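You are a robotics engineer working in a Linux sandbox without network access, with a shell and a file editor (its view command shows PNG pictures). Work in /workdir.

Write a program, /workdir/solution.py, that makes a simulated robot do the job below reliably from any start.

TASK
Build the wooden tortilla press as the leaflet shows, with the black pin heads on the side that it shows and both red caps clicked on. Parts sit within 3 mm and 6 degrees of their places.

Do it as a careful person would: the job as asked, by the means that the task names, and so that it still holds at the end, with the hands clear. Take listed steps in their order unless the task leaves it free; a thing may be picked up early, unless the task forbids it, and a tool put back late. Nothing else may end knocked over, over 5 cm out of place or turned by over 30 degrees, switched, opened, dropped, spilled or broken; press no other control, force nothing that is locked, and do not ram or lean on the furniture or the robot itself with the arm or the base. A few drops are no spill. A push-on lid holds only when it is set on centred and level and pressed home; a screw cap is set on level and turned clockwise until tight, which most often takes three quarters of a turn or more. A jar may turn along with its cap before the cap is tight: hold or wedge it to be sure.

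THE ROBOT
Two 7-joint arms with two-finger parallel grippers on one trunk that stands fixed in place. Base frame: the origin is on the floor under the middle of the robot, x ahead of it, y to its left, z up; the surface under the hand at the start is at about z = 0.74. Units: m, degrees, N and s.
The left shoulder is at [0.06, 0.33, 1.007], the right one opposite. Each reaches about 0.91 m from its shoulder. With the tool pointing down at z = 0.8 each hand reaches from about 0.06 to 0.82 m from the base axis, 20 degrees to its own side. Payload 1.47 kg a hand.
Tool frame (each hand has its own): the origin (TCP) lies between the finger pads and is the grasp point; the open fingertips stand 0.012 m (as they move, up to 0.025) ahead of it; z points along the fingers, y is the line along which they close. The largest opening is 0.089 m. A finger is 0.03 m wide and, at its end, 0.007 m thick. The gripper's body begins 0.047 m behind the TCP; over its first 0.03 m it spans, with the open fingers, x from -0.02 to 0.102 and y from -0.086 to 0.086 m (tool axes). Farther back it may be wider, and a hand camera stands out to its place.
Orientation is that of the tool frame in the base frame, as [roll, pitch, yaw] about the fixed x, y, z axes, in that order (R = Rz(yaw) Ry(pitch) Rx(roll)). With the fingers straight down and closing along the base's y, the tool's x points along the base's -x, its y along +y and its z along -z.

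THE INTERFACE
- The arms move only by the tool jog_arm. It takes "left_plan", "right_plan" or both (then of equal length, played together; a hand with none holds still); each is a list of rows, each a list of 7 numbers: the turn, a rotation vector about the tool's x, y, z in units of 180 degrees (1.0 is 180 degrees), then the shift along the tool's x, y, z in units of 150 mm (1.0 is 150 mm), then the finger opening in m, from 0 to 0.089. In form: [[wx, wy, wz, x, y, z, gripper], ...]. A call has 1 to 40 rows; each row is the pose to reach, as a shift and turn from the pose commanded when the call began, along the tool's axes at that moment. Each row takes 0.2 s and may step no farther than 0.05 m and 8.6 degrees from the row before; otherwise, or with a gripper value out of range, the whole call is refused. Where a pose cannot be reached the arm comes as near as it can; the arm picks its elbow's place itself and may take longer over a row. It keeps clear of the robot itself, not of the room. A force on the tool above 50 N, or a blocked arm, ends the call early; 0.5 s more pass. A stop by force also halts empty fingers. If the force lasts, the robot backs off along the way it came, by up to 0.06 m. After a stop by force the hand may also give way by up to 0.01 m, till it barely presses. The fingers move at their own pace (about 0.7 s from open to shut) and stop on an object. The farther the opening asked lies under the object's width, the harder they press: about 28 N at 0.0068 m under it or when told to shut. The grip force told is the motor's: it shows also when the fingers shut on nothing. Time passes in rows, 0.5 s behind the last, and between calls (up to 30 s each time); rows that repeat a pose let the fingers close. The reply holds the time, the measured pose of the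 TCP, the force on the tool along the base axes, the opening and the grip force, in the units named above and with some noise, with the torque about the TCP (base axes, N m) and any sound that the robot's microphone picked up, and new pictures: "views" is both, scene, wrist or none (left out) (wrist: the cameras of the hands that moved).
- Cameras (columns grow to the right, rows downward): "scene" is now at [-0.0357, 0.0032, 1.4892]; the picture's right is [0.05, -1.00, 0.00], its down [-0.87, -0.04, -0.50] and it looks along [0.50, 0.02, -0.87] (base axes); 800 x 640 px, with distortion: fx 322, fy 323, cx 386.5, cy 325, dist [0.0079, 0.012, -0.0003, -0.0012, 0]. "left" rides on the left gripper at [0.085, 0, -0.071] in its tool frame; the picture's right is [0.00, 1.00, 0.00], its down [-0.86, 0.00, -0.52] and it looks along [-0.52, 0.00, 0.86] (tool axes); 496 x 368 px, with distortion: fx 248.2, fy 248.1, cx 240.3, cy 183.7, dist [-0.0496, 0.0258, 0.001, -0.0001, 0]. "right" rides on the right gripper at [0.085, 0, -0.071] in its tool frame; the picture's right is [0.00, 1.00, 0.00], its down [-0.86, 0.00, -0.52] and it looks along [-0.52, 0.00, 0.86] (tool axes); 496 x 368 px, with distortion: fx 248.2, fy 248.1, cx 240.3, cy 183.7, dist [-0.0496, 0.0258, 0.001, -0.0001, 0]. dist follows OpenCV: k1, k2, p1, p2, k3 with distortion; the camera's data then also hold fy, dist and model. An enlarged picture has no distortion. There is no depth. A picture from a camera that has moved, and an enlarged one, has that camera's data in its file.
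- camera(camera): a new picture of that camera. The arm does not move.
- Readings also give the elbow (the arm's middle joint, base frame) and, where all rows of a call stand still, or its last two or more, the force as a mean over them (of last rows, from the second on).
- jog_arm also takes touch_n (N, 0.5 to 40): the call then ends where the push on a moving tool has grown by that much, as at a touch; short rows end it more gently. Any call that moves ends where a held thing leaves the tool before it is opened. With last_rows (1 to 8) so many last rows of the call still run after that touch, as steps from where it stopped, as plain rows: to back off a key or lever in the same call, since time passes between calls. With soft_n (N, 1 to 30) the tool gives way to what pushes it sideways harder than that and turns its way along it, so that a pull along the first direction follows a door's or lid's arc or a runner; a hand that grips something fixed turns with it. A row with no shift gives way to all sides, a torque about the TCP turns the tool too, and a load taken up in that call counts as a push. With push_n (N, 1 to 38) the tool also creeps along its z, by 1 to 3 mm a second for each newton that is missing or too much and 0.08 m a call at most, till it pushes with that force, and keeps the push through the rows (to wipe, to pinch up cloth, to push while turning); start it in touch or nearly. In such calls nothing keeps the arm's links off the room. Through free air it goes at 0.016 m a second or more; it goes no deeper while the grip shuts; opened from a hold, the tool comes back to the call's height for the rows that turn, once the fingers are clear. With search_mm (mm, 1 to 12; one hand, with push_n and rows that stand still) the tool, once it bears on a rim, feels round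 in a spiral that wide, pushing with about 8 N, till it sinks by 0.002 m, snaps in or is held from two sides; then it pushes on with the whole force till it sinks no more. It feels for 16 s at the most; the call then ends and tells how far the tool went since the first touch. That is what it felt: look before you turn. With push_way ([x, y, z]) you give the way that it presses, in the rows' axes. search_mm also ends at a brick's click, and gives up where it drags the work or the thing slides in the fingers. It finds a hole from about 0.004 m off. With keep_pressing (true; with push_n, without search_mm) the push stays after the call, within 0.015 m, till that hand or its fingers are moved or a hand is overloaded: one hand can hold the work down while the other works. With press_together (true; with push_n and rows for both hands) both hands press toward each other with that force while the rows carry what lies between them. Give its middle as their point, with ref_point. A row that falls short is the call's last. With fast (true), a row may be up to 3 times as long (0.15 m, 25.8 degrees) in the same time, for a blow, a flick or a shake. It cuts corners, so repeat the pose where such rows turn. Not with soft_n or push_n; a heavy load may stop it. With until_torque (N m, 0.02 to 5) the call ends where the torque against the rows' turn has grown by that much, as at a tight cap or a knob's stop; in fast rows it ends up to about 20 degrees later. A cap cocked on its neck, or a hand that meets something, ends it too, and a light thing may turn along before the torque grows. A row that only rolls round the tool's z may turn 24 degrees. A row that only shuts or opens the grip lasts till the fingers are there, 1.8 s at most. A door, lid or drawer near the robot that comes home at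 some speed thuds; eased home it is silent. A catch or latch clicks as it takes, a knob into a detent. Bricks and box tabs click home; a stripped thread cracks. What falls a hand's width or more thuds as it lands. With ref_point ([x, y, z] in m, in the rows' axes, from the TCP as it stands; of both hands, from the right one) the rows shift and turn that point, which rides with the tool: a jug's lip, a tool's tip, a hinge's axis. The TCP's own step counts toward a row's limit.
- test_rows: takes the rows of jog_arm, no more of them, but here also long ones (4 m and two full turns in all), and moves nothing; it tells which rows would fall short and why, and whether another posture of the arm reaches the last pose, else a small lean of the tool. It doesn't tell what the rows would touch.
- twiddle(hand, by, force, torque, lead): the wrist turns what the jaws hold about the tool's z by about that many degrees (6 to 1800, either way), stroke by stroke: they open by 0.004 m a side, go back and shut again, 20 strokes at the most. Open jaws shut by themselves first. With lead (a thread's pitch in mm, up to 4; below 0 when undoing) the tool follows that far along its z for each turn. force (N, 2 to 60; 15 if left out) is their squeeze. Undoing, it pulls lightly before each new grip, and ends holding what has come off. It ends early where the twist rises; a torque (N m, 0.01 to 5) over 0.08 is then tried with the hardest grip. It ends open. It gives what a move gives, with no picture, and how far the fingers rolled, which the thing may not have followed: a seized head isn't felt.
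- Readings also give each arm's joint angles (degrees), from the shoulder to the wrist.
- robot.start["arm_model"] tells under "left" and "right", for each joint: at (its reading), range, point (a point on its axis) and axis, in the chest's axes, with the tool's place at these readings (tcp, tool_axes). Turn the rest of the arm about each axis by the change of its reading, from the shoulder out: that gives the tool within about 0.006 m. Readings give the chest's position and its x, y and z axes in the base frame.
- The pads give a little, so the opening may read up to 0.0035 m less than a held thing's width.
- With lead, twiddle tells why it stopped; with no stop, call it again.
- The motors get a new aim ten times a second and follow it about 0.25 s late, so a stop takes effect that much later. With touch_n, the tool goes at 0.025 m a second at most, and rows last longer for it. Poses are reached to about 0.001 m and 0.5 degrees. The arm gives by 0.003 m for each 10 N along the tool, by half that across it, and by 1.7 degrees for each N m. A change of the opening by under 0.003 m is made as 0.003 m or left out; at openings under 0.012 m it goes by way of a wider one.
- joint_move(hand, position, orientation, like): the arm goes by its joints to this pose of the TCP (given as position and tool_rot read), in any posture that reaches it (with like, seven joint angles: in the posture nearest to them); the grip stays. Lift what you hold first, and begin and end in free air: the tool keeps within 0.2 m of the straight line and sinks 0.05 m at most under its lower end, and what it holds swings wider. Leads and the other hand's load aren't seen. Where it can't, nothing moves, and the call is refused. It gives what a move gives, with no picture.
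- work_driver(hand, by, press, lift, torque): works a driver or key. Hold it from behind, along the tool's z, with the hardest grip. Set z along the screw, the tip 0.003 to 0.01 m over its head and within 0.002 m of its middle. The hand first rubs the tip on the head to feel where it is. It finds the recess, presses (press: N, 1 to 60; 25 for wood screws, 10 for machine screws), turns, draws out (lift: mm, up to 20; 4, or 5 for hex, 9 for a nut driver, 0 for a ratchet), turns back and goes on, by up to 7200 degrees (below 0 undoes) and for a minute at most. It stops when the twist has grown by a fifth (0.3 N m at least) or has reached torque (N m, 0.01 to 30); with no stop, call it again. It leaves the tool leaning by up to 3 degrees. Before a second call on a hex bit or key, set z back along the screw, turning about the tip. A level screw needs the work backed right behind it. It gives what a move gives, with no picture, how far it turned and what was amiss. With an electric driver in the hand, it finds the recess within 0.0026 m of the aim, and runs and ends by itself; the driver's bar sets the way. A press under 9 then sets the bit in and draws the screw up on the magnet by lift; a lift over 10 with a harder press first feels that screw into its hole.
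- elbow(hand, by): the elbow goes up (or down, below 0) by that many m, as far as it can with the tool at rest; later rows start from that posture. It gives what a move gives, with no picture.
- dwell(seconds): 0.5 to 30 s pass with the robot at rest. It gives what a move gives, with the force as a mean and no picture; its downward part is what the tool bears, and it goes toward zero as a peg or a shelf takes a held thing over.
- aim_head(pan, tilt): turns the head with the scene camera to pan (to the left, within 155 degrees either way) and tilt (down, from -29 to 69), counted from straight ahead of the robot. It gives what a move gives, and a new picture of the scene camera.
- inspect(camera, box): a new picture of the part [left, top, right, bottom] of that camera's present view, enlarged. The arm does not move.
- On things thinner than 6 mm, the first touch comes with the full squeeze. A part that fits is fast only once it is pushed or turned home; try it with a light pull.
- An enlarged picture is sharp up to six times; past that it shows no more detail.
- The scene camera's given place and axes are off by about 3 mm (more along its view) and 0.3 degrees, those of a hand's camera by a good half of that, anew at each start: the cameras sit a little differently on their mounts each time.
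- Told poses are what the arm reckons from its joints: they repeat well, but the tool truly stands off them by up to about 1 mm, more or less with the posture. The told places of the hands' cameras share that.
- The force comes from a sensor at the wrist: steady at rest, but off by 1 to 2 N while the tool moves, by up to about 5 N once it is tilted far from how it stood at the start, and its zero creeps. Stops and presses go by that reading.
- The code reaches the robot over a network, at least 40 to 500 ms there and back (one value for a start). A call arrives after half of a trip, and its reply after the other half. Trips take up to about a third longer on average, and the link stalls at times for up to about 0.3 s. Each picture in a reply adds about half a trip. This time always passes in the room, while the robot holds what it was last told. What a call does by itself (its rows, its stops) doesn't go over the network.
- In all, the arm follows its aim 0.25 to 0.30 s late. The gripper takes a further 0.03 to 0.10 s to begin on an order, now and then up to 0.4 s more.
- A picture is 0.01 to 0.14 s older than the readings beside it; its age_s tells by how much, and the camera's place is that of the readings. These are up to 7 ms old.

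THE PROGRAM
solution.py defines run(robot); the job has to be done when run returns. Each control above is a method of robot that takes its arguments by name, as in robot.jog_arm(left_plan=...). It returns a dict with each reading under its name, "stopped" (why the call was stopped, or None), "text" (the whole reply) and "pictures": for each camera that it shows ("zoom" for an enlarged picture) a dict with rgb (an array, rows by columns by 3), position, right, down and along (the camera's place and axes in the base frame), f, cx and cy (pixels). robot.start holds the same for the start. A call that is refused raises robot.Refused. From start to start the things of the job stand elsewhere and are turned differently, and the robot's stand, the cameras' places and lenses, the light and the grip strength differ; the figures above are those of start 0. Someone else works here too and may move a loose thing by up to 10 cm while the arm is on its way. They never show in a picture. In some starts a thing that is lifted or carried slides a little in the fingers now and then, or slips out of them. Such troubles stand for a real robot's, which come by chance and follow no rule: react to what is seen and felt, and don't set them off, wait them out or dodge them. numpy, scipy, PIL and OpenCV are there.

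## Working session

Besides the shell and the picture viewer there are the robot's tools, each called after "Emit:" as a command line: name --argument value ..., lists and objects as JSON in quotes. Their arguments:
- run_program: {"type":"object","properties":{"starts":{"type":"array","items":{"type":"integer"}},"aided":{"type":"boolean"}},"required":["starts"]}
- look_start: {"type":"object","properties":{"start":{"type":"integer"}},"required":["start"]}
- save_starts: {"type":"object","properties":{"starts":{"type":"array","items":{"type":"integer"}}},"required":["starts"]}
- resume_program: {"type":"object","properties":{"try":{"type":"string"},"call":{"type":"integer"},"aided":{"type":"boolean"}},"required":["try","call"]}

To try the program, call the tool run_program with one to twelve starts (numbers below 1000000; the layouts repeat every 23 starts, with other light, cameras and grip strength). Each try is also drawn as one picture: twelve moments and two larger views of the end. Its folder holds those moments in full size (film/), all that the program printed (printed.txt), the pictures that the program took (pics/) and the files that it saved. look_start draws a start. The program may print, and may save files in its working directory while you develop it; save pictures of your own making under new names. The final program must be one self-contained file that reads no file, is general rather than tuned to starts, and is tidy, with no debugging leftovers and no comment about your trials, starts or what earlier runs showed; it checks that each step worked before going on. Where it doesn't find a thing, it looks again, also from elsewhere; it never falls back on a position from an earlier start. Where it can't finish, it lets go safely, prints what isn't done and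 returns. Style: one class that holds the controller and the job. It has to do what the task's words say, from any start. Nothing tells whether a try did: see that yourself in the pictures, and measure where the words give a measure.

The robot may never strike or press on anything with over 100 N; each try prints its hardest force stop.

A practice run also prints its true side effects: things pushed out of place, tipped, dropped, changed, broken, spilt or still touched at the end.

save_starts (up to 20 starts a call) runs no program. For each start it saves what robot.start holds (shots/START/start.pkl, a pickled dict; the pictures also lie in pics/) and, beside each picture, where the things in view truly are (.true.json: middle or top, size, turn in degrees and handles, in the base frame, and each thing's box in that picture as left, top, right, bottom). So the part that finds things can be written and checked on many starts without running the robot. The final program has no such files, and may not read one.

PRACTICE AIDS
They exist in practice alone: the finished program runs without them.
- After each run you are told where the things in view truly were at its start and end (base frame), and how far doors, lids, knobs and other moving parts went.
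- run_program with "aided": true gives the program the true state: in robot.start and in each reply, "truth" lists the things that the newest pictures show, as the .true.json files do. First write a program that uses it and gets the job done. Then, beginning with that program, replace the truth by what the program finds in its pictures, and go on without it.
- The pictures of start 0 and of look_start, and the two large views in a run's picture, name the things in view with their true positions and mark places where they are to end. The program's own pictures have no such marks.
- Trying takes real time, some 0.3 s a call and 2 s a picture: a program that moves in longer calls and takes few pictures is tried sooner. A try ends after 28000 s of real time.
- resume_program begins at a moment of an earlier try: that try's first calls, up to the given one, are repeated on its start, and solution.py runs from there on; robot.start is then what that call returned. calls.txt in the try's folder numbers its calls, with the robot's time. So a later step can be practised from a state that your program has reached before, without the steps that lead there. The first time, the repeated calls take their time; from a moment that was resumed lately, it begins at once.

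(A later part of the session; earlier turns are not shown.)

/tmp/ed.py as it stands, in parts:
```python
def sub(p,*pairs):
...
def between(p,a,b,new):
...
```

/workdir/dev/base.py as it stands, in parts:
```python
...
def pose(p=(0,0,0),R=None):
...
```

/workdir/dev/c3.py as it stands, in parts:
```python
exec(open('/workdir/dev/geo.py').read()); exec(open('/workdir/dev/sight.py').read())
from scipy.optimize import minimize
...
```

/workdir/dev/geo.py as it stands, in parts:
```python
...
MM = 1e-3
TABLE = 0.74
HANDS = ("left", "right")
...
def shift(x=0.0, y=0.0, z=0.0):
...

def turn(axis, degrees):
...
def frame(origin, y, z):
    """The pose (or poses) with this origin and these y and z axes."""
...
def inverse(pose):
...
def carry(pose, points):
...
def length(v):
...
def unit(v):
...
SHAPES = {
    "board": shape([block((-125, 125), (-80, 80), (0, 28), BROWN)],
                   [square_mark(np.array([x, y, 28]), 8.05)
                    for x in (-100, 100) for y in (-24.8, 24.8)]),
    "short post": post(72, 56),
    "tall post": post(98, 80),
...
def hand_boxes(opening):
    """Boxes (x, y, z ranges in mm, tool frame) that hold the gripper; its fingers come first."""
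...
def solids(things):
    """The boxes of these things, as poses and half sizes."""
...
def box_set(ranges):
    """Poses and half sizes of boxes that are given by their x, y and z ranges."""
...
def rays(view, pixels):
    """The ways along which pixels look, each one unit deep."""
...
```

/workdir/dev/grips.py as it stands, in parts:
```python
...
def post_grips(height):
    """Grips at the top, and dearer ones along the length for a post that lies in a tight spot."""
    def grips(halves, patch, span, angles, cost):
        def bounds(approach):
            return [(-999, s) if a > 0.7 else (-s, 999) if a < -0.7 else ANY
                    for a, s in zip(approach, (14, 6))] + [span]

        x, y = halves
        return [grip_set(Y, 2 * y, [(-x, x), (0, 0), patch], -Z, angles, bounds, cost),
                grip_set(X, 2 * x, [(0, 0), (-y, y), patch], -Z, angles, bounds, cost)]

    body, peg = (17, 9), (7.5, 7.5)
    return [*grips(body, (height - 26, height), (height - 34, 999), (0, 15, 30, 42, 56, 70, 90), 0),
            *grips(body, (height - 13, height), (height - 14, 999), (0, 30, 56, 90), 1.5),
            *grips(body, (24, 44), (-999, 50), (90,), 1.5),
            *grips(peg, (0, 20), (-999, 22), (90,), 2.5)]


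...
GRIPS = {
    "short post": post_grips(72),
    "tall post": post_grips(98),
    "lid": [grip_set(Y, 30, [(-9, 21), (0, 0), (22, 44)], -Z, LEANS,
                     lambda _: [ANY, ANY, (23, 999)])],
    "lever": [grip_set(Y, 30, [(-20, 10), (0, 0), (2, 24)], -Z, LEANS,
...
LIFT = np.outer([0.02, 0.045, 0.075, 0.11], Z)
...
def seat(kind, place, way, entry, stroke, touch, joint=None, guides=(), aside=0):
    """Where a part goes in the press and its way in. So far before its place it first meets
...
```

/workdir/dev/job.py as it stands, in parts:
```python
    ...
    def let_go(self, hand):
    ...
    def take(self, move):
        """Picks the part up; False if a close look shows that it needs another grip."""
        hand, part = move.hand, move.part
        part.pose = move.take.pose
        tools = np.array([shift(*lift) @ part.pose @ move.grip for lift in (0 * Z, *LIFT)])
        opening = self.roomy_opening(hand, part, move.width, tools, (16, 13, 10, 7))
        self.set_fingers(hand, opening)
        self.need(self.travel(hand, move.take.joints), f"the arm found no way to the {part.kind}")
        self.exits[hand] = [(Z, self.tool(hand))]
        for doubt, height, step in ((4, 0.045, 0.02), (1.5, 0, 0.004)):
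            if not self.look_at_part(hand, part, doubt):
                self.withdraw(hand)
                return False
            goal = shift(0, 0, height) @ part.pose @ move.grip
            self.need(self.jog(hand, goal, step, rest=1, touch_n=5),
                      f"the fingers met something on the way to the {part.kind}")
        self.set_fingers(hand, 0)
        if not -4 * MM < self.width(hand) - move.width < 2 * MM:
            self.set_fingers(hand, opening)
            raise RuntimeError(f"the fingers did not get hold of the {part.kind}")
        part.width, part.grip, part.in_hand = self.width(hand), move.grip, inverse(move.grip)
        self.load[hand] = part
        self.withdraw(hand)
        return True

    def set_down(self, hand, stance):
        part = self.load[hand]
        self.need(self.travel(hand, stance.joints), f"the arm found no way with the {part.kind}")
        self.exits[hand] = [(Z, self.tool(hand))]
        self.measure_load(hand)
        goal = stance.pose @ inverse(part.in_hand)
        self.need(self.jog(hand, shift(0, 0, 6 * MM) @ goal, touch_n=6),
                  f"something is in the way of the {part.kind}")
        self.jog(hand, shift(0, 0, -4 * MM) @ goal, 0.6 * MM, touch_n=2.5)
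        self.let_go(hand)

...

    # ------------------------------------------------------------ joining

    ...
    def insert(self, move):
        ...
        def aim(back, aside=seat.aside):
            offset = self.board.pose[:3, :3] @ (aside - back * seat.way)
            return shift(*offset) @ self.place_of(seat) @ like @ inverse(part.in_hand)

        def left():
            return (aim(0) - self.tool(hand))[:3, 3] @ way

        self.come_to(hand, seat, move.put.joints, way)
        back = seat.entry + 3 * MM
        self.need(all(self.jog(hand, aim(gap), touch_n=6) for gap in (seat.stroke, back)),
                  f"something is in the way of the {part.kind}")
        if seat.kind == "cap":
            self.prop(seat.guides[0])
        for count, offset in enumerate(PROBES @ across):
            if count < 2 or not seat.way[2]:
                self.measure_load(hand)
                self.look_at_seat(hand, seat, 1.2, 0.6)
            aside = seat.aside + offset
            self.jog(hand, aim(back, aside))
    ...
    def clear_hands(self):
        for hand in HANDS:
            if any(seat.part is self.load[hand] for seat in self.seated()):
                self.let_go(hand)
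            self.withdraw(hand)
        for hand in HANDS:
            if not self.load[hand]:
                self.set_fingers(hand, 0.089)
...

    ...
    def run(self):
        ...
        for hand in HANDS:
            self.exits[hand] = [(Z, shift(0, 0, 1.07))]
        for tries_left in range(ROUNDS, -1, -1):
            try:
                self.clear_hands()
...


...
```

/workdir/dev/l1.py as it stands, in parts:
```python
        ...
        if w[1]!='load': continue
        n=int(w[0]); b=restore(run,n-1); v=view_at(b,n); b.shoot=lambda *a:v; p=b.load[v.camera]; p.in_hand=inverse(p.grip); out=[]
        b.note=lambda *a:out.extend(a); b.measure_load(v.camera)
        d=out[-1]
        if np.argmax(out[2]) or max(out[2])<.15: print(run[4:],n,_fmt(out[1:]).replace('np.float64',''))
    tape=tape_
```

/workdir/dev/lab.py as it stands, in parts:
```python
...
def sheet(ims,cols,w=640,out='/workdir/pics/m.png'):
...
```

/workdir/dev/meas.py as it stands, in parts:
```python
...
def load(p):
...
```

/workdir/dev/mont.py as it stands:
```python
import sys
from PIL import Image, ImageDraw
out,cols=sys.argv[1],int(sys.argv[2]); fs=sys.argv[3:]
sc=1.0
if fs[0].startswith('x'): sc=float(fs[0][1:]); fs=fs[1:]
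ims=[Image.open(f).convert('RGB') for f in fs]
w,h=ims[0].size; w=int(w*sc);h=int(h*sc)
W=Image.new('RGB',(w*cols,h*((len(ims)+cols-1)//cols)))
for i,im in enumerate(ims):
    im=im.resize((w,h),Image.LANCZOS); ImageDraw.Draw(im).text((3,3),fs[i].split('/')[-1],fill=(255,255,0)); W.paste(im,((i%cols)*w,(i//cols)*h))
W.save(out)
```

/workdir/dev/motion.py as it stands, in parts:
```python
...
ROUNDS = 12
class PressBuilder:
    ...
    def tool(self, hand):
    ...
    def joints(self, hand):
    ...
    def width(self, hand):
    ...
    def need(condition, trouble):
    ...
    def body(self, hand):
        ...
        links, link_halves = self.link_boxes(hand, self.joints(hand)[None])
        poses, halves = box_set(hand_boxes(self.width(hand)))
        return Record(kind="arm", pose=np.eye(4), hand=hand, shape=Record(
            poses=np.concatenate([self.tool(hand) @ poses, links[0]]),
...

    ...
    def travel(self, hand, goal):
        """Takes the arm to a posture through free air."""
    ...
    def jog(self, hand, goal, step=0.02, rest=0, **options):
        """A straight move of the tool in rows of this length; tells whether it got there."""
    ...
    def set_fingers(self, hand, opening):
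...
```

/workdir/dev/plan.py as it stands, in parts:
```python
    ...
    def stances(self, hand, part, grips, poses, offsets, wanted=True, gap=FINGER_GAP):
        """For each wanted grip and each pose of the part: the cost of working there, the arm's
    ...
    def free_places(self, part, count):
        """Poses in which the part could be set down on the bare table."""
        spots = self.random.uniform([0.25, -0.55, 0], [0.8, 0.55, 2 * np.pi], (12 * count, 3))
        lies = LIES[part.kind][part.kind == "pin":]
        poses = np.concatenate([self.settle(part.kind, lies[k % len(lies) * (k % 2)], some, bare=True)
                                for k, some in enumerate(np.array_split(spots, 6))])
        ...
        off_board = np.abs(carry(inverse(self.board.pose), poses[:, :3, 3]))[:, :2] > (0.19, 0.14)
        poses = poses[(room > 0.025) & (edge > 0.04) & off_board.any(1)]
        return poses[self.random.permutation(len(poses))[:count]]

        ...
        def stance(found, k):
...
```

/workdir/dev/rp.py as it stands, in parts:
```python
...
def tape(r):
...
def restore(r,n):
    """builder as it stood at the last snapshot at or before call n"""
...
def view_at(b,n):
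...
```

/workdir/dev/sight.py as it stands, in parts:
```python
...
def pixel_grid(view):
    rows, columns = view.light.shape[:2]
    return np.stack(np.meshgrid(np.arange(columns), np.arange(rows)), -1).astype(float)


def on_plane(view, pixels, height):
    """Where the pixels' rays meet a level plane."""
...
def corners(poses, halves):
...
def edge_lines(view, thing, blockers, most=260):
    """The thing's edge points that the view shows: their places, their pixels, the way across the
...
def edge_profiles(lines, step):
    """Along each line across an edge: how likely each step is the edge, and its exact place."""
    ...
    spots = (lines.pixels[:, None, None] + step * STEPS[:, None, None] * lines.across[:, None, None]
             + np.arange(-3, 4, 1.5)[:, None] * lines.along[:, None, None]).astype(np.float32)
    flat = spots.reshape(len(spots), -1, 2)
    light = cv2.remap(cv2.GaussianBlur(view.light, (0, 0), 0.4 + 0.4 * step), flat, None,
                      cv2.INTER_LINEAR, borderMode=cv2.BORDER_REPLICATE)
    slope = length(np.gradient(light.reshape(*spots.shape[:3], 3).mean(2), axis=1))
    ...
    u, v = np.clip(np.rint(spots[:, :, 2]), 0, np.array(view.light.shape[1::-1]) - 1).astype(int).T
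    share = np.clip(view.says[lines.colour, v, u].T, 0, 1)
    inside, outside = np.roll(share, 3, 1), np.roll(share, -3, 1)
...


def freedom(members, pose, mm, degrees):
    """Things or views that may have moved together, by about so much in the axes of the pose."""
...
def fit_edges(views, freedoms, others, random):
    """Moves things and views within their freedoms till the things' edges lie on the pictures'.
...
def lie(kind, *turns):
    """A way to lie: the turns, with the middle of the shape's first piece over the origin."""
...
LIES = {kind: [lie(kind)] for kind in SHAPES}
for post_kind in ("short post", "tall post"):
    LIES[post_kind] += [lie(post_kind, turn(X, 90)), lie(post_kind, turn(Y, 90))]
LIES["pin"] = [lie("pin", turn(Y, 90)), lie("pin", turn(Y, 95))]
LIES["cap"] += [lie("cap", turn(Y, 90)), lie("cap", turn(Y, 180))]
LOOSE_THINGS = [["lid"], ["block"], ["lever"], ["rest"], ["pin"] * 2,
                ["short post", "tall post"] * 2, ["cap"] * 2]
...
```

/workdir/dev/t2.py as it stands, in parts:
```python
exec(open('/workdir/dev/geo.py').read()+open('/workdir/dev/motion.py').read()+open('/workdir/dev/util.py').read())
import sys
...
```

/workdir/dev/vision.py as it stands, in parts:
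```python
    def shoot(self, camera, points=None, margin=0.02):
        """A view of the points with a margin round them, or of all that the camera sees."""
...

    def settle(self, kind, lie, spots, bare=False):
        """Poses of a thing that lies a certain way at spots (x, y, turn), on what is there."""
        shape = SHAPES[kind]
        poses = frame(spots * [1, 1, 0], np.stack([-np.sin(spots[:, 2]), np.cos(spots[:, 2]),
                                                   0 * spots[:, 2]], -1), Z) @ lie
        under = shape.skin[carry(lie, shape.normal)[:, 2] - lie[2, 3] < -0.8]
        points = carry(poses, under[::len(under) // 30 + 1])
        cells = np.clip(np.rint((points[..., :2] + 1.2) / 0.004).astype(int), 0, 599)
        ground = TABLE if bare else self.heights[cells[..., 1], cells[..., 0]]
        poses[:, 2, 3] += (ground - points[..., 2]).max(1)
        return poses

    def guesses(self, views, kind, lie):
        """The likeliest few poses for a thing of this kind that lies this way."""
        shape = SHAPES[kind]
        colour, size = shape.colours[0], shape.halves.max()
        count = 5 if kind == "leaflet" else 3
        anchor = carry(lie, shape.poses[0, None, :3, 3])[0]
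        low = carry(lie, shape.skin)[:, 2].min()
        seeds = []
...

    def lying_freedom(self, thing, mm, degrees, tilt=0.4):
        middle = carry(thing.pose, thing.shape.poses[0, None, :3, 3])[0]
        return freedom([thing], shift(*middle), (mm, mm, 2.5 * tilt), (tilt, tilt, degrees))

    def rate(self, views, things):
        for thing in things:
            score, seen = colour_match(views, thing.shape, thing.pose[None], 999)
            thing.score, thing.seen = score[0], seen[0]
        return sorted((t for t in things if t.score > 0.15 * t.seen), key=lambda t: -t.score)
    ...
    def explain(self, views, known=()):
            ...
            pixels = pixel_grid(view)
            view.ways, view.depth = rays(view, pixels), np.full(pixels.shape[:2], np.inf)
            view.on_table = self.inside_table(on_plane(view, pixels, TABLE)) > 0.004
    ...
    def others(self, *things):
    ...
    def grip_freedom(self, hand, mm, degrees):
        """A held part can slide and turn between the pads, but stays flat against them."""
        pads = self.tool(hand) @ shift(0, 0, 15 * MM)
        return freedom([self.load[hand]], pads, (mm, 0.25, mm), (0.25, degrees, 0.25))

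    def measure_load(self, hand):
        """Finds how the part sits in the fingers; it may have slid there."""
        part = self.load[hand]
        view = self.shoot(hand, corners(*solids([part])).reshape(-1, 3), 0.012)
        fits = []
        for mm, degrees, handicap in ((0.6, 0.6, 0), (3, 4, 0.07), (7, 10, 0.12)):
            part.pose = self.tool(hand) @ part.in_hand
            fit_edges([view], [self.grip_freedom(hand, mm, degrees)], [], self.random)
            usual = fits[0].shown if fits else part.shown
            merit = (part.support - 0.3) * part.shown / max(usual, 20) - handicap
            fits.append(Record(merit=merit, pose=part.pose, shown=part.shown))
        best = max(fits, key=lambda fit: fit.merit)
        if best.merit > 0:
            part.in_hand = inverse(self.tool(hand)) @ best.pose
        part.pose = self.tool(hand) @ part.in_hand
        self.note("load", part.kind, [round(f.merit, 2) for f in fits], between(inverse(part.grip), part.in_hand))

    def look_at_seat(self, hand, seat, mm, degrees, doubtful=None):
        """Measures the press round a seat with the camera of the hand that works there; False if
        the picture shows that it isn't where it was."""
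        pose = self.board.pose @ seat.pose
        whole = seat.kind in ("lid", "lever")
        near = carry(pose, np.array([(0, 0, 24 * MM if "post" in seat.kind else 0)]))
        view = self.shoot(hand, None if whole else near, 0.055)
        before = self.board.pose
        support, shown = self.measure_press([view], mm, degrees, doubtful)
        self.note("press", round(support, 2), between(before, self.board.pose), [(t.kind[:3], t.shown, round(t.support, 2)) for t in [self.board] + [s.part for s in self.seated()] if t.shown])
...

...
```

```bash
cd /workdir/dev; free -m | head -2; ls /workdir/runs | tail -14; cat /workdir/runs/014_start57/printed.txt | tail -5; tail -3 /workdir/runs/014_start57/calls.txt; ./lg 014_start52 15 260 170 | grep -v review | head -90
```

```text
               total        used        free      shared  buff/cache   available
Mem:            3984         349        3651          13         206        3635
013_start4
013_start6
014_start47
014_start48
014_start49
014_start51
014_start52
014_start53
014_start54
014_start55
014_start57
014_start59
014_start65
014_start67
16 36.2 s inspect
17 37.2 s inspect
18 39.4 s joint_move
18 survey 5 71s [[-0.3 1.6 0.4 | 0 0.2 -0.1] [1.4 -0.1 1.3 | 0 0 0] [1.8 2.1 -2.1 | 0 0 0]]
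18 move short post right 0.6 True [ 0.21 -0.153 -0.966 0.737 -0.194 0.807] [ 0.259 -0.019 -0.966 0.709 0.011 0.81 ]
22 part short post [0.93] 69 [0.1 0.2 -0.4 | 0 -0.1 0]
24 part short post [0.91] 71 [0.4 0 -0.3 | 0 -0.1 -0.1]
29 load short post [0.13 0.3 0.23] [-1.2 0.5 -4.3 | -0.1 3.3 -0.1]
30 press 0.78 [-0.3 -0.6 -0.3 | 0 0 0.1] [boa:112:0.78]
33 load short post [0.57 0.5 0.47] [-1.9 0.5 -4.5 | -0.1 3.4 -0.1]
34 press 0.77 [0.1 0.1 -0.3 | 0 0 0] [boa:95:0.77]
36 fed short post 0 -0.4 [-0.6 0. 1.6] None
40 press 0.82 [0 -0.3 -0.2 | 0 0 0] [boa:87:0.71 sho:71:0.95]
40 seated short post 0.95 71 [0.2 0.2 -0.5 | 0.1 0 0.1]
42 move short post right 7.3 True [ 0.531 -0.172 -0.83 0.453 -0.056 0.774] [ 0.827 -0.057 -0.559 0.697 0.06 0.827]
46 part short post [0.92] 94 [-0.2 -0.1 -1.3 | -0.1 -0.1 0]
48 part short post [0.93] 74 [0.3 0.3 0 | 0.2 -0.1 0]
54 load short post [0.04 -0.01 -0.08] [-0.2 0.1 -0.1 | 0 0.2 0]
55 press 0.98 [1.0 -0.2 0 | 0 0 0] [sho:17:0.98]
58 load short post [0.17 0.15 0.18] [-6.5 0.6 -2.6 | 0 4.9 -0.1]
59 press 0.8 [0 0.1 0 | 0 0 0.1] [boa:7:0.9 sho:59:0.79]
61 fed short post 0 20.7 [0.1 0.7 0.1] stop8
63 load short post [0.39 0.3 0.25] [-6.8 0.9 -2.6 | 0.1 5.0 -0.1]
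64 press 0.84 [0.1 0 0 | 0 0 0] [boa:11:0.89 sho:55:0.82]
66 fed short post 1 20.6 [0. 0.5 0.1] stop5
69 fed short post 2 21.1 [-0.3 0.6 0.6] stop5
72 fed short post 3 21.0 [0.2 0.8 0.3] stop6
75 fed short post 4 20.9 [-0.3 0.4 0.3] stop7
78 fed short post 5 21.4 [-0.1 0.4 0.4] stop5
81 fed short post 6 20.8 [-0.2 0.4 0.5] stop6
84 fed short post 7 21.0 [-0.2 0.5 -0.2] stop6
87 fed short post 8 21.0 [-0.2 0.9 0.5] stop6
90 fed short post 9 20.7 [0.1 0.3 0.1] stop6
93 fed short post 10 21.5 [-0.1 0.5 -0.1] stop6
96 fed short post 11 21.0 [0.2 0.1 0. ] stop6
99 fed short post 12 20.4 [-0.3 0.7 0.5] stop6
102 fed short post 13 20.6 [-0.2 0.7 0.2] stop6
105 fed short post 14 20.4 [0. 0.8 0.2] stop6
108 fed short post 15 21.2 [-0.3 0.4 0.2] stop5
111 fed short post 16 21.2 [-0.8 0.6 0.4] stop6
114 fed short post 17 20.1 [-0.6 0.7 0.7] stop7
115 setback the short post does not go in
133 survey 5 26s [[-0.3 1.6 0.4 | 0 0.2 -0.1] [1.4 -0.1 1.3 | 0 0 0] [1.8 2.1 -2.1 | 0 0 0]]
135 load short post [0.45 0.48 0.43] [-2.7 0.8 -1.8 | 0.1 1.9 -0.1]
140 move short post right 1.3 True [-0.134 -0.481 -0.867 0.494 -0.36 0.806] [ 0.5 -0.036 -0.865 0.71 0.06 0.812]
144 part short post [0.93] 64 [-0.9 0.7 -0.2 | 0 0 0]
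146 part short post [0.9] 66 [0.2 -0.1 0.2 | 0 0 -0.1]
152 load short post [0.06 0.29 0.24] [-2.2 0.5 -1.2 | -0.1 3.8 -0.1]
153 press 0.73 [0.9 -1.1 -0.9 | 0 0 0.2] [boa:63:0.59 sho:99:0.82]
156 load short post [0.5 0.44 0.39] [-2.6 0.8 -1.5 | -0.1 3.8 -0.1]
157 press 0.6 [-0.2 0 -0.4 | 0 0 0.1] [boa:57:0.46 sho:83:0.7]
159 fed short post 0 -1.2 [-1.4 0.3 1.8] None
163 press 0.78 [0 0.2 -0.3 | 0 0 -0.1] [boa:54:0.45 sho:78:0.85 sho:67:0.96]
163 seated short post 0.96 67 [0.2 0 -0.4 | 0 -0.2 -0.1]
165 move tall post right 0 True [ 0.002 -0.003 -1. 0.694 -0.288 0.831] [ 0. -0.001 -1. 0.511 0.023 0.835]
168 part tall post [0.86] 118 [-0.7 -1.5 -0.6 | -0.2 0.2 -0.4]
170 part tall post [0.87] 126 [0 -0.1 -0.1 | 0 0 0]
175 load tall post [-0.08 -0.13 -0.1] [0 0 0 | 0 0 0]
176 press 0.8 [0.2 0.4 -0.3 | 0 0 -0.1] [boa:68:0.8]
177 setback something is in the way of the tall post
182 TEXT joint_move stopped (right hand): the held thing left the tool; the commanded pose heard: thud
182 setback the tall post slipped out of the fingers
216 survey 12 136s [[-0.3 1.6 0.4 | 0 0.2 -0.1] [1.4 -0.1 1.3 | 0 0 0] [1.8 2.1 -2.1 | 0 0 0]]
216 move tall post left 0 True [ 0.002 0.01 -1. 0.62 0.159 0.833] [-0.001 -0.001 -1. 0.511 0.024 0.837]
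219 part tall post [0.79] 116 [-0.3 -0.3 -0.8 | 0.2 -0.1 -0.8]
221 part tall post [0.78] 126 [0 -0.3 -0.7 | 0.1 -0.1 -0.1]
227 load tall post [0.2 0.16 0.11] [0.2 -0.4 -0.4 | 0 -0.2 0]
228 press 0.87 [-0.3 2.3 -0.9 | 0 0 0] [boa:65:0.87]
231 load tall post [0.16 0.1 0.06] [0.4 -0.3 -0.8 | 0.2 -0.3 0]
232 press 0.86 [0.5 -0.1 -0.3 | 0 0 0] [boa:48:0.86]
234 fed tall post 0 21.3 [-0.3 -0.8 -0.3] stop7
236 load tall post [0.14 0.2 0.15] [0.1 -0.8 -4.8 | 1.3 -0.2 0]
237 press 0.82 [-0.2 0 -0.2 | 0 0 0.1] [boa:48:0.82]
239 fed tall post 1 -1.4 [-0.5 -0.4 1.6] None
243 press 0.77 [-0.2 0 -0.4 | 0 0 -0.2] [boa:37:0.89 tal:107:0.72]
243 seated tall post 0.72 107 [0.1 -0.2 -1.2 | 0.2 0.1 -0.1]
245 setback no tall post is to be seen
```

```bash
cd /workdir/dev && cat > tr.py <<'E'
exec(open('/workdir/dev/rp.py').read())
start,log=tape(sys.argv[1]); h=sys.argv[2]
for n in range(int(sys.argv[3]),int(sys.argv[4])+1):
    name,k,r=log[n-1]
    if isinstance(r,dict) and h+'_position' in r and name!='inspect': print(n,name[:5],r['time'],r[h+'_position'],r[h+'_tool_rot'],r[h+'_width'],r[h+'_grasp_force'],r[h+'_wrist_force'],(r['stopped'] or '')[:40],*[l for l in r['text'].split('\n') if 'heard' in l])
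E
python3 tr.py 014_start52 right 170 183; ./lg 014_start67 0 130 170 | grep -v review | head -40;  ./lg 014_start51 0 500 170 | grep -B8 -A12 setback | grep -v review; R=/workdir/runs/014_start52; python3 mont.py /workdir/pics/m.png 3 $R/v170_part.jpg $R/v175_load.jpg $R/v176_press.jpg $R/v029_load.jpg $R/v227_load.jpg $R/v236_load.jpg
```

```text
171 jog_a 390.2 [0.6924, -0.2876, 0.8308] [-179.8, 0.0, -7.4] 0.0504 0.0 [-0.6, 0.1, -0.1] 
172 jog_a 391.6 [0.6925, -0.2876, 0.831] [-179.8, 0.0, -7.5] 0.0339 28.2 [-0.7, 0.0, 0.3] 
173 jog_a 394.4 [0.6924, -0.2875, 0.9416] [-179.8, 0.0, -7.5] 0.0339 27.8 [-0.7, 0.0, -0.2] 
174 joint 396.6 [0.5112, 0.023, 0.9147] [-179.8, -0.1, 86.0] 0.0339 27.3 [-0.2, 0.0, -0.3] 
177 jog_a 400.3 [0.5116, 0.0243, 0.8873] [180.0, 0.0, 86.1] 0.0339 27.9 [-1.1, 0.1, 1.1] stopped in row 3 (right hand): the force
178 jog_a 401.7 [0.5115, 0.0239, 0.915] [180.0, 0.0, 86.1] 0.0339 27.8 [-0.6, 0.0, -0.6] 
179 jog_a 402.7 [0.5115, 0.024, 0.915] [180.0, 0.0, 86.1] 0.0339 27.6 [-0.5, -0.1, -0.3] 
180 jog_a 404.7 [0.5116, 0.024, 0.9151] [180.0, 0.0, 86.1] 0.0339 27.7 [-0.8, 0.1, -0.1] 
181 joint 406.5 [0.4946, -0.29, 1.0756] [180.0, -0.1, 88.0] 0.0339 27.6 [-0.6, 0.0, -0.3] 
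182 joint 408.2 [0.3465, -0.4327, 1.145] [178.1, -0.3, 89.2] 0.0 20.1 [-2.1, -0.7, 3.5] stopped (right hand): the held thing lef heard: thud
183 jog_a 409.4 [0.3498, -0.4307, 1.1399] [178.9, -0.4, 89.4] 0.0 19.9 [-0.3, 0.1, 0.3] 
27 survey 8 123s [[-7.9 -8.5 1.4 | 0 0 0.1] [-1.3 -2.5 -0.3 | 0 0 0] [2.2 1.2 -0.6 | 0 0 0]]
27 move short post left 0 True [-0.002 -0.001 -1. 0.457 -0.132 0.806] [-0.005 0.002 -1. 0.603 0.075 0.808]
31 part short post [0.84] 115 [-1.6 0.2 -1.0 | -0.3 0.1 1.0]
33 part short post [0.85] 117 [0 -0.3 -0.4 | -0.1 0.1 -0.1]
39 load short post [0.19 0.13 0.08] [-0.2 -0.2 0.3 | 0.4 0.2 0]
40 press 0.95 [1.1 -1.5 0 | 0 0 0.1] [boa:67:0.95]
43 load short post [0.12 0.05 0] [-0.2 0.2 0 | 0.7 0.3 0.1]
44 press 0.94 [0.3 0 0.1 | 0 0 0] [boa:48:0.94]
46 fed short post 0 0.2 [-0.2 -0.2 2.4] None
50 press 0.75 [-0.2 0.3 -0.1 | 0 0 0] [boa:47:0.94 sho:105:0.67]
50 seated short post 0.67 105 [0.2 -0.3 -0.8 | 0 0 -0.2]
52 move short post left 4.3 False [ 0.558 0.003 -0.83 0.303 -0.09 0.773] [ 0.191 -0.807 -0.559 0.702 0.423 0.805]
56 part short post [0.73] 96 [-1.0 -0.9 -2.1 | -0.1 0.1 0]
58 part short post [0.67] 75 [0 0 -0.3 | 0.1 -0.1 0]
64 load short post [0.01 0.17 0.15] [-1.7 0.3 -4.0 | -0.1 2.3 -0.1]
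69 move short post left 0 True [ 0.001 -0.004 -1. 0.706 0.408 0.805] [-0.005 0.002 -1. 0.594 0.123 0.809]
72 part short post [0.88] 116 [-0.1 0.8 -0.5 | 0.1 -0.3 0.2]
74 part short post [0.87] 124 [-0.1 0 -0.1 | 0.1 -0.1 -0.1]
78 TEXT joint_move stopped (left hand): the held thing left the tool; the commanded pose 
78 setback the short post slipped out of the fingers
91 survey 5 30s [[-7.9 -8.5 1.4 | 0 0 0.1] [-1.3 -2.5 -0.3 | 0 0 0] [2.2 1.2 -0.6 | 0 0 0]]
91 move short post left 6.0 False [ 0. 0.002 -1. 0.641 0.271 0.766] [-0. -0. -1. 0.577 0.437 0.769]
94 part short post [0.91] 165 [-0.6 -0.9 0.3 | 0 0 0]
96 part short post [0.89] 162 [0.3 -0.6 -0.2 | 0.1 0 0]
102 load short post [0.47 0.41 0.36] [0.4 -0.4 1.0 | 0.1 -0.1 0]
108 move short post left 3.5 True [-0.235 0.24 -0.942 0.581 0.434 0.771] [ 0.182 -0.924 -0.336 0.589 0.145 0.806]
111 part short post [0.92] 144 [0.5 -0.1 -1.6 | -0.2 -0.1 0]
113 part short post [0.03] 133 [-1.4 0.1 0.2 | 0 0.6 0]
113 setback the short post is not where it was
127 survey 6 33s [[-7.9 -8.5 1.4 | 0 0 0.1] [-1.3 -2.5 -0.3 | 0 0 0] [2.2 1.2 -0.6 | 0 0 0]]
127 move short post left 3.7 True [-0.363 0.423 -0.83 0.561 0.491 0.771] [ 0.162 -0.814 -0.559 0.587 0.146 0.812]
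130 part short post [0.91] 140 [-0.8 0.1 -0.1 | -0.2 0.4 0]
85 press 0.9 [0.3 0 0.1 | 0 0 0] [boa:26:0.9]
87 fed short post 0 -0.5 [-0.9 0.3 2.3] None
91 press 0.66 [0 0.7 -0.2 | 0 0 0.1] [boa:35:0.75 sho:59:0.46 sho:105:0.75]
91 seated short post 0.75 105 [-0.1 -1.0 -0.4 | 0.1 -0.2 0]
93 move tall post left 2.9 False [ 0.12 0.232 -0.965 0.707 0.153 0.833] [ 0.219 -0.137 -0.966 0.779 0.329 0.833]
97 part tall post [0.85] 108 [-0.4 -1.4 -0.7 | -0.2 0.2 -0.6]
99 part tall post [0.88] 114 [0 -0.2 -0.4 | 0 0.1 0]
104 load tall post [0.48 0.42 0.37] [0.5 -0.6 -0.2 | -0.2 -0.1 0]
105 setback something is in the way of the tall post
120 survey 5 24s [[-0.3 3.8 -1.0 | 0 0 0.1] [-2.5 1.3 0.4 | 0 0 0] [1.7 1.4 -5.5 | 0 0 0]]
123 load tall post [-0.11 -0.01 0.47] [0 5.9 -26.1 | 5.6 0 0]
129 move tall post left 1.7 True [-0.286 -0.409 -0.867 0.414 0.472 0.831] [ 0.497 -0.072 -0.865 0.789 -0.01 0.838]
132 part tall post [0.89] 65 [0.4 1.3 0 | 0 0.2 0.1]
```

View /workdir/pics/m.png

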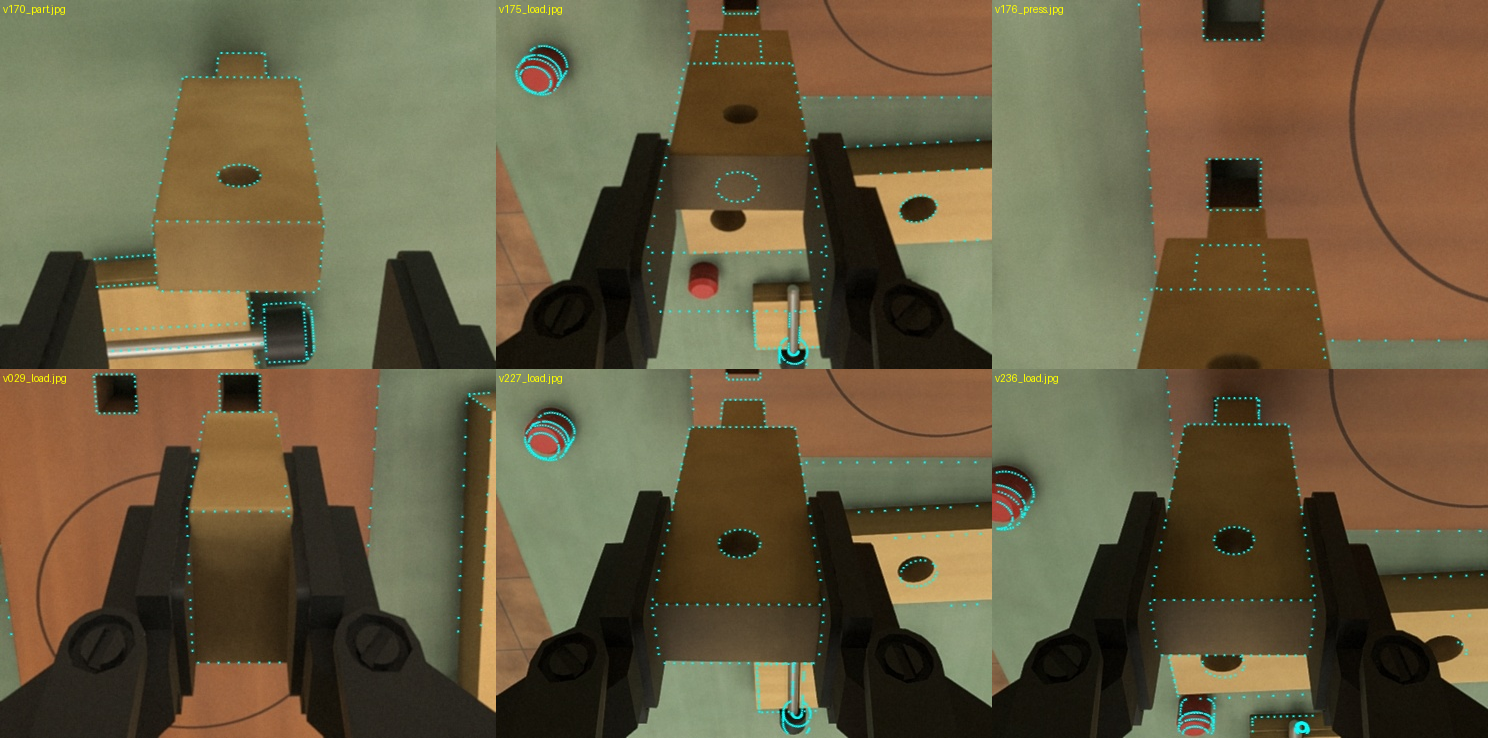

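```bash
cd /workdir/dev && cat >> rp.py <<'E'
def scored(v,t,others=()):
    im=cv2.resize(v.rgb,None,fx=1.5,fy=1.5); l=edge_lines(v,t,solids(list(others)+v.arms)); s,p=edge_profiles(l,1.0)
    blur=np.hypot(.7,.3*MM*v.f/l.depth); f=(s*np.exp(-.5*(p/blur[:,None]/1.5)**2)).max(1)
    for q,x in zip(l.pixels*1.5+.25,f): cv2.circle(im,tuple(np.int32(q*16)),40,(int(255*(1-x)),int(255*x),0),-1,cv2.LINE_AA,4)
    return im
E
cat > /tmp/a.py <<'E'
exec(open('/workdir/dev/rp.py').read())
ims=[]
for run,n in (('014_start52',54),('014_start52',58),('014_start52',231),('014_start67',43)):
    b=restore(run,n-1); v=view_at(b,n); p=b.load[v.camera]; p.in_hand=inverse(p.grip); p.pose=b.tool(v.camera)@p.in_hand
    fit_edges([v],[b.grip_freedom(v.camera,.6,.6)],[],b.random); print(p.support,p.shown); ims.append(scored(v,p))
sheet(ims,2,620)
E
python3 /tmp/a.py
```

```text
0.34058895368844255 65
0.43691064486222525 51
0.43650450111425404 134
0.4048576293648146 134
```

View /workdir/pics/m.png

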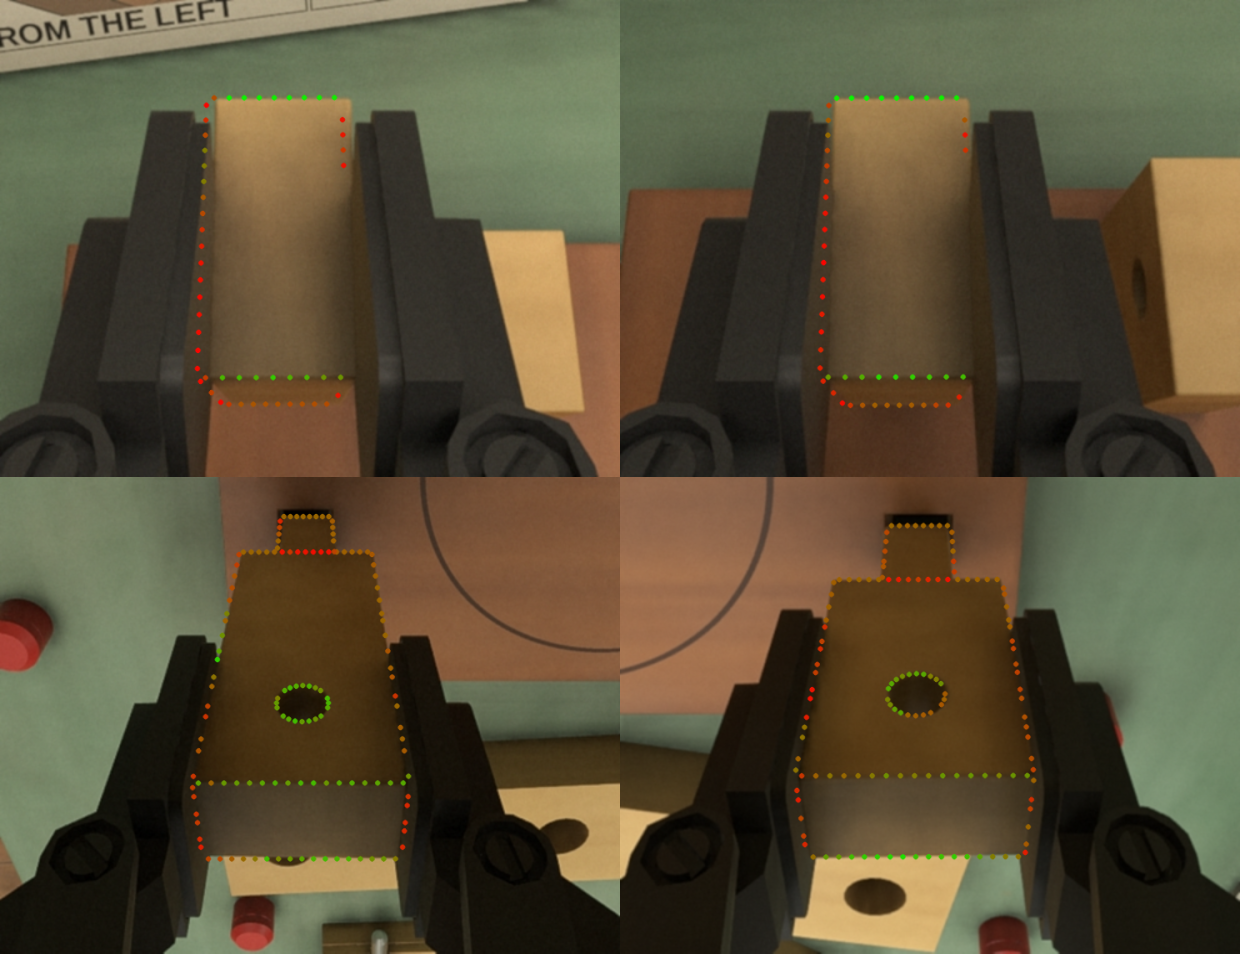

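```bash
cd /workdir/dev && cat > /tmp/e.py <<'E'
from ed import *
sub('sight.py','np.clip(view.says[lines.colour, v, u].T, 0, 1)','np.clip(view.says[lines.colour, v, u].T + 1, 0, 1)',
'.astype(float)\n\n\ndef on_plane','.astype(np.float32)\n\n\ndef on_plane',
'LIES["pin"] = [lie("pin", turn(Y, 90)), lie("pin", turn(Y, 95))]','LIES["pin"] = [lie("pin", turn(Y, 90)), lie("pin", turn(Y, 95))]',
'LOOSE_THINGS = ','''# Slopes along a thing's two level axes, for things that lean on others.
SLOPES = np.array(sorted(itertools.product((0, -0.12, 0.12, -0.25, 0.25, -0.45, 0.45), repeat=2),
                         key=length))
LOOSE_THINGS = ''')
sub('motion.py','box_set(hand_boxes(self.width(hand)))\n        return Record(kind="arm"','box_set(hand_boxes(min(self.width(hand) + 3 * MM, 0.089)))\n        return Record(kind="arm"')
between('vision.py','    def settle(','    def guesses','''    def settle(self, kind, lie, spots, bare=False):
        """Poses of a thing that lies a certain way at spots (x, y, turn), on what is there."""
        shape = SHAPES[kind]
        poses = frame(spots * [1, 1, 0], np.stack([-np.sin(spots[:, 2]), np.cos(spots[:, 2]),
                                                   0 * spots[:, 2]], -1), Z)
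        under = carry(lie, shape.skin[shape.normal @ lie[2, :3] < -0.8])
        under = under[::len(under) // 40 + 1]
        cells = np.clip(np.rint((carry(poses, under)[..., :2] + 1.2) / 0.004).astype(int), 0, 599)
        ground = np.full(cells.shape[:2], TABLE) if bare else self.heights[cells[..., 1], cells[..., 0]]
        middle = carry(lie, shape.middle[None])[0]
        slopes = SLOPES if kind in GRIPS and not bare else SLOPES[:1]
        rises = (ground[:, None] - under[:, 2] - slopes @ (under - middle)[:, :2].T).max(2)
        best = (rises + 2 * MM * slopes.any(1)).argmin(1)
        poses[:, 2, 3] = rises[np.arange(len(best)), best]
        tilts = np.tile(np.eye(4), (len(best), 1, 1))
        tilts[:, :3, :3] = Rotation.from_rotvec(slopes[best] @ np.array([-Y, X])).as_matrix()
        return poses @ shift(*middle) @ tilts @ shift(*-middle) @ lie

''')
sub('vision.py','''    def lying_freedom(self, thing, mm, degrees, tilt=0.4):
        middle = carry(thing.pose, thing.shape.poses[0, None, :3, 3])[0]
        return freedom([thing], shift(*middle), (mm, mm, 2.5 * tilt), (tilt, tilt, degrees))
''','''    def lying_freedom(self, thing, mm, degrees, tilt=0.4):
        """A thing on the table can slide and turn; one that leans can tilt a good deal, too."""
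        middle = carry(thing.pose, thing.shape.middle[None])[0]
        up = thing.pose[2, :3]
        if (abs(up[2]) > 0.05 if thing.kind in ("pin", "cap") else True) and np.abs(up).max() < 0.998:
            tilt = min(mm, 2.5)
        return freedom([thing], shift(*middle), (mm, mm, min(2.5 * tilt, 3)), (tilt, tilt, degrees))
''','''(mm, 0.25, mm), (0.25, degrees, 0.25))''','''(mm, 0.6, mm), (0.25, degrees, 0.25))''',
'''rays(view, pixels), np.full(pixels.shape[:2], np.inf)''','''np.float32(rays(view, pixels)), np.full(pixels.shape[:2], np.inf)''')
sub('vision.py','''        if (abs(up[2]) > 0.05 if thing.kind in ("pin", "cap") else True) and np.abs(up).max() < 0.998:
''','''        if np.abs(up).max() < 0.998 and not (thing.kind in ("pin", "cap") and abs(up[2]) < 0.05):
''')
between('vision.py','    def measure_load(','    def look_at_seat','''    def measure_load(self, hand):
        """Finds how the part sits in the fingers; it may have slid down or turned there."""
        part, tool = self.load[hand], self.tool(hand)
        sinking = unit(tool[:3, 1] * tool[2, 1] - Z)
        near = [(0, 0.6, 0.6, 0), (0, 3, 4, 0.08), (0, 7, 10, 0.14)]
        far = [(slide * MM, 5, 12, 0.16) for slide in (9, 18, 27, 36)]
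        fits = []
        for guesses in (near, far):
            start = tool @ part.in_hand
            box = corners(start @ part.shape.poses, part.shape.halves).reshape(-1, 3)
            view = self.shoot(hand, np.vstack([box, box + guesses[-1][0] * sinking]), 0.012)
            for slide, mm, degrees, handicap in guesses:
                part.pose = shift(*slide * sinking) @ start
                fit_edges([view], [self.grip_freedom(hand, mm, degrees)], [], self.random)
                usual = fits[0].shown if fits else part.shown
                merit = (part.support - 0.3) * min(part.shown / max(usual, 20), 1.2) - handicap
                fits.append(Record(merit=merit, pose=part.pose, shown=part.shown))
            best = max(fits, key=lambda fit: fit.merit)
            if best.merit > 0.25:
                break
        if best.merit > 0:
            part.in_hand = inverse(tool) @ best.pose
        part.pose = tool @ part.in_hand
        self.note("load", part.kind, [round(f.merit, 2) for f in fits], between(inverse(part.grip), part.in_hand))

''')
sub('grips.py','''    return [*grips(body, (height - 26, height), (height - 34, 999), (0, 15, 30, 42, 56, 70, 90), 0),
''','''    return [*grips(body, (height - 41, height - 8), (height - 43, 999), (0, 15, 30, 42), 0),
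            *grips(body, (height - 26, height), (height - 34, 999), (0, 15, 30, 42, 56, 70, 90), 0.8),
''','''(0, 30, 56, 90), 1.5),
            *grips(body, (24, 44), (-999, 50), (90,), 1.5),
            *grips(peg, (0, 20), (-999, 22), (90,), 2.5)]''','''(0, 30, 56, 90), 2.2),
            *grips(body, (24, 44), (-999, 50), (90, 135), 2),
            *grips(peg, (0, 20), (-999, 22), (90,), 3)]''')
sub('sight.py','lie(post_kind, turn(Y, 90))]','lie(post_kind, turn(Y, 90)),\n                        lie(post_kind, turn(Y, 180))]')
sub('plan.py','''        lies = LIES[part.kind][part.kind == "pin":]
''','''        lies = LIES[part.kind][part.kind == "pin":3]
''','(edge > 0.04)','(edge > 0.06)')
between('job.py','    def set_down(','    # ------------------------------------------------------------ joining','''    def bring(self, hand, place):
        """Moves the held part to a pose, gently; at a touch it looks whether the part has slid."""
        part, start = self.load[hand], self.tool(hand)
        for _ in range(3):
            if self.jog(hand, place @ inverse(part.in_hand), touch_n=5):
                return
            self.jog(hand, start)
            self.measure_load(hand)
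        raise RuntimeError(f"something is in the way of the {part.kind}")

    def set_down(self, hand, stance):
        part = self.load[hand]
        self.need(self.travel(hand, stance.joints), f"the arm found no way with the {part.kind}")
        self.exits[hand] = [(Z, self.tool(hand))]
        self.measure_load(hand)
        self.bring(hand, shift(0, 0, 6 * MM) @ stance.pose)
        self.jog(hand, shift(0, 0, -4 * MM) @ stance.pose @ inverse(part.in_hand), 0.6 * MM, touch_n=2.5)
        self.let_go(hand)

    def put_aside(self, hand):
        """Sets the held part down on a free place nearby."""
        part = self.load[hand]
        part.just_taken = False
        grips = Record(poses=inverse(part.in_hand)[None], width=part.width)
        found = self.stances(hand, part, grips, self.free_places(part, 80), LIFT)
        costs = found.costs[0] + 6 * length((found.poses[0] - part.pose)[:, :2, 3])
        self.need((costs < np.inf).any(), f"there is no place for the {part.kind}")
        self.set_down(hand, Record(pose=found.poses[0, costs.argmin()], joints=found.joints[0, costs.argmin()]))

''')
sub('job.py','''        self.load[hand] = part
''','''        self.load[hand], part.just_taken = part, True
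''','''        self.need(all(self.jog(hand, aim(gap), touch_n=6) for gap in (seat.stroke, back)),
                  f"something is in the way of the {part.kind}")
''','''        for gap in (seat.stroke, back):
            self.bring(hand, aim(gap) @ part.in_hand)
''','''        for hand in HANDS:
            if not self.load[hand]:
                self.set_fingers(hand, 0.089)
''','''        for hand in HANDS:
            if self.load[hand] and self.load[hand].just_taken:
                self.put_aside(hand)
            if not self.load[hand]:
                self.set_fingers(hand, 0.089)
''','''        for tries_left in range(ROUNDS, -1, -1):
            try:''','''        progress = []
        for tries_left in range(ROUNDS, -1, -1):
            progress.append((len(self.tried), sum(seat.pushes for seat in self.seats)))
            if progress.count(progress[-1]) > 4:
                break
            try:''')
sub('l1.py',"if np.argmax(out[2]) or max(out[2])<.15","if np.argmax(out[2]) or max(out[2])<.25")
sub('l1.py',"n=int(w[0]); b=restore","n=int(w[0]); n-=log[n-2][0]=='inspect' and log[n-2][1]['camera']==log[n-1][1]['camera']; b=restore")
E
python3 /tmp/e.py; ./mk; python3 l1.py 014_start{52,51} 013_start{6,1} > /tmp/o1 2>&1 & python3 l1.py 014_start{55,67} 013_start{11,12} > /tmp/o2 2>&1; wait; cat /tmp/o1 /tmp/o2
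```

```text
built
start52 29 [short post [0.29 0.46 0.42] [-1.4 1.1 -3.9 | -0.0 3.2 -0.0]]
start52 33 [short post [0.35 0.52 0.47] [-2.1 0.6 -4.2 | -0.0 3.2 -0.0]]
start52 135 [short post [0.44 0.46 0.3] [-2.6 0.4 -1.9 | 0.0 1.8 -0.0]]
start52 152 [short post [0.32 0.5 0.44] [-2.3 1.1 -1.0 | -0.0 3.8 -0.0]]
start52 156 [short post [0.32 0.47 0.4] [-2.6 1.0 -1.7 | -0.0 3.8 0.0]]
start52 175 [tall post [0.01 0.0 0.0 -0.03 0.38 0.39 0.39] [1.0 -3.0 -30.2 | -0.9 -0.3 -0.0]]
start52 236 [tall post [0.31 0.47 0.41] [-0.2 -0.9 -5.0 | 1.4 0.1 -0.0]]
start51 80 [short post [0.06 0.45 0.42] [0.2 0.3 -7.8 | 0.3 0.1 0.0]]
start51 84 [short post [0.1 0.5 0.43] [0.7 0.3 -8.7 | 0.8 0.2 0.0]]
start51 123 [tall post [-0.07 -0.01 0.42] [-0.2 5.8 -26.4 | 5.6 0.0 -0.0]]
start51 181 [tall post [0.36 0.42 0.36] [-0.8 -0.1 -3.1 | 0.0 1.5 -0.0]]
start51 185 [tall post [0.37 0.41 0.36] [-0.5 0.3 -3.5 | 0.0 1.3 -0.0]]
start51 206 [lid [0.5 0.52 0.45] [2.5 -2.0 -1.1 | -0.1 -0.1 0.1]]
start1 116 [tall post [0.32 0.37 0.31] [-3.0 -0.1 -3.0 | -0.1 2.2 0.1]]
start1 120 [tall post [0.33 0.38 0.33] [-3.2 -0.5 -2.7 | -0.0 2.2 0.1]]
start55 76 [short post [0.57 0.52 0.58] [-0.2 1.2 -1.8 | 0.7 -0.0 0.0]]
start55 289 [pin [0.24 0.15 0.1 0.07 0.08 -0.11 -0.14] [-0.2 0.4 -0.4 | -0.1 -0.1 0.0]]
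start55 294 [pin [0.23 0.13 0.07 0.05 0.1 0.1 -0.09] [-0.2 0.2 -0.6 | -0.0 -0.1 0.0]]
start67 64 [short post [0.23 0.42 0.3] [-1.7 1.1 -3.6 | -0.0 2.6 0.0]]
start67 138 [short post [0.36 0.43 0.37] [0.6 3.0 -1.4 | 3.0 0.0 -0.0]]
start67 142 [short post [0.4 0.43 0.37] [0.6 2.9 -1.3 | 3.0 0.0 -0.0]]
start67 187 [tall post [0.11 0.44 0.38] [-0.8 0.1 -5.6 | 0.9 -0.1 0.0]]
start67 191 [tall post [0.12 0.48 0.42] [-0.4 0.8 -5.1 | 0.9 -0.0 -0.0]]
start67 196 [tall post [0.11 0.45 0.4] [-0.3 1.1 -4.8 | 1.0 0.0 -0.0]]
start67 351 [lever [0.51 0.58 0.5] [-0.7 -0.4 -1.5 | 0.0 0.7 -0.1]]
start67 355 [lever [0.55 0.6 0.55] [-0.8 0.2 -1.3 | -0.0 1.0 -0.1]]
start11 52 [short post [0.14 0.37 0.32] [-0.4 2.6 0.5 | -5.2 -0.1 -0.0]]
start11 91 [tall post [0.13 0.47 0.41] [0.2 5.7 -4.8 | 5.3 -0.0 0.0]]
start11 95 [tall post [0.15 0.44 0.38] [0.2 5.5 -4.5 | 5.1 0.0 -0.0]]
```

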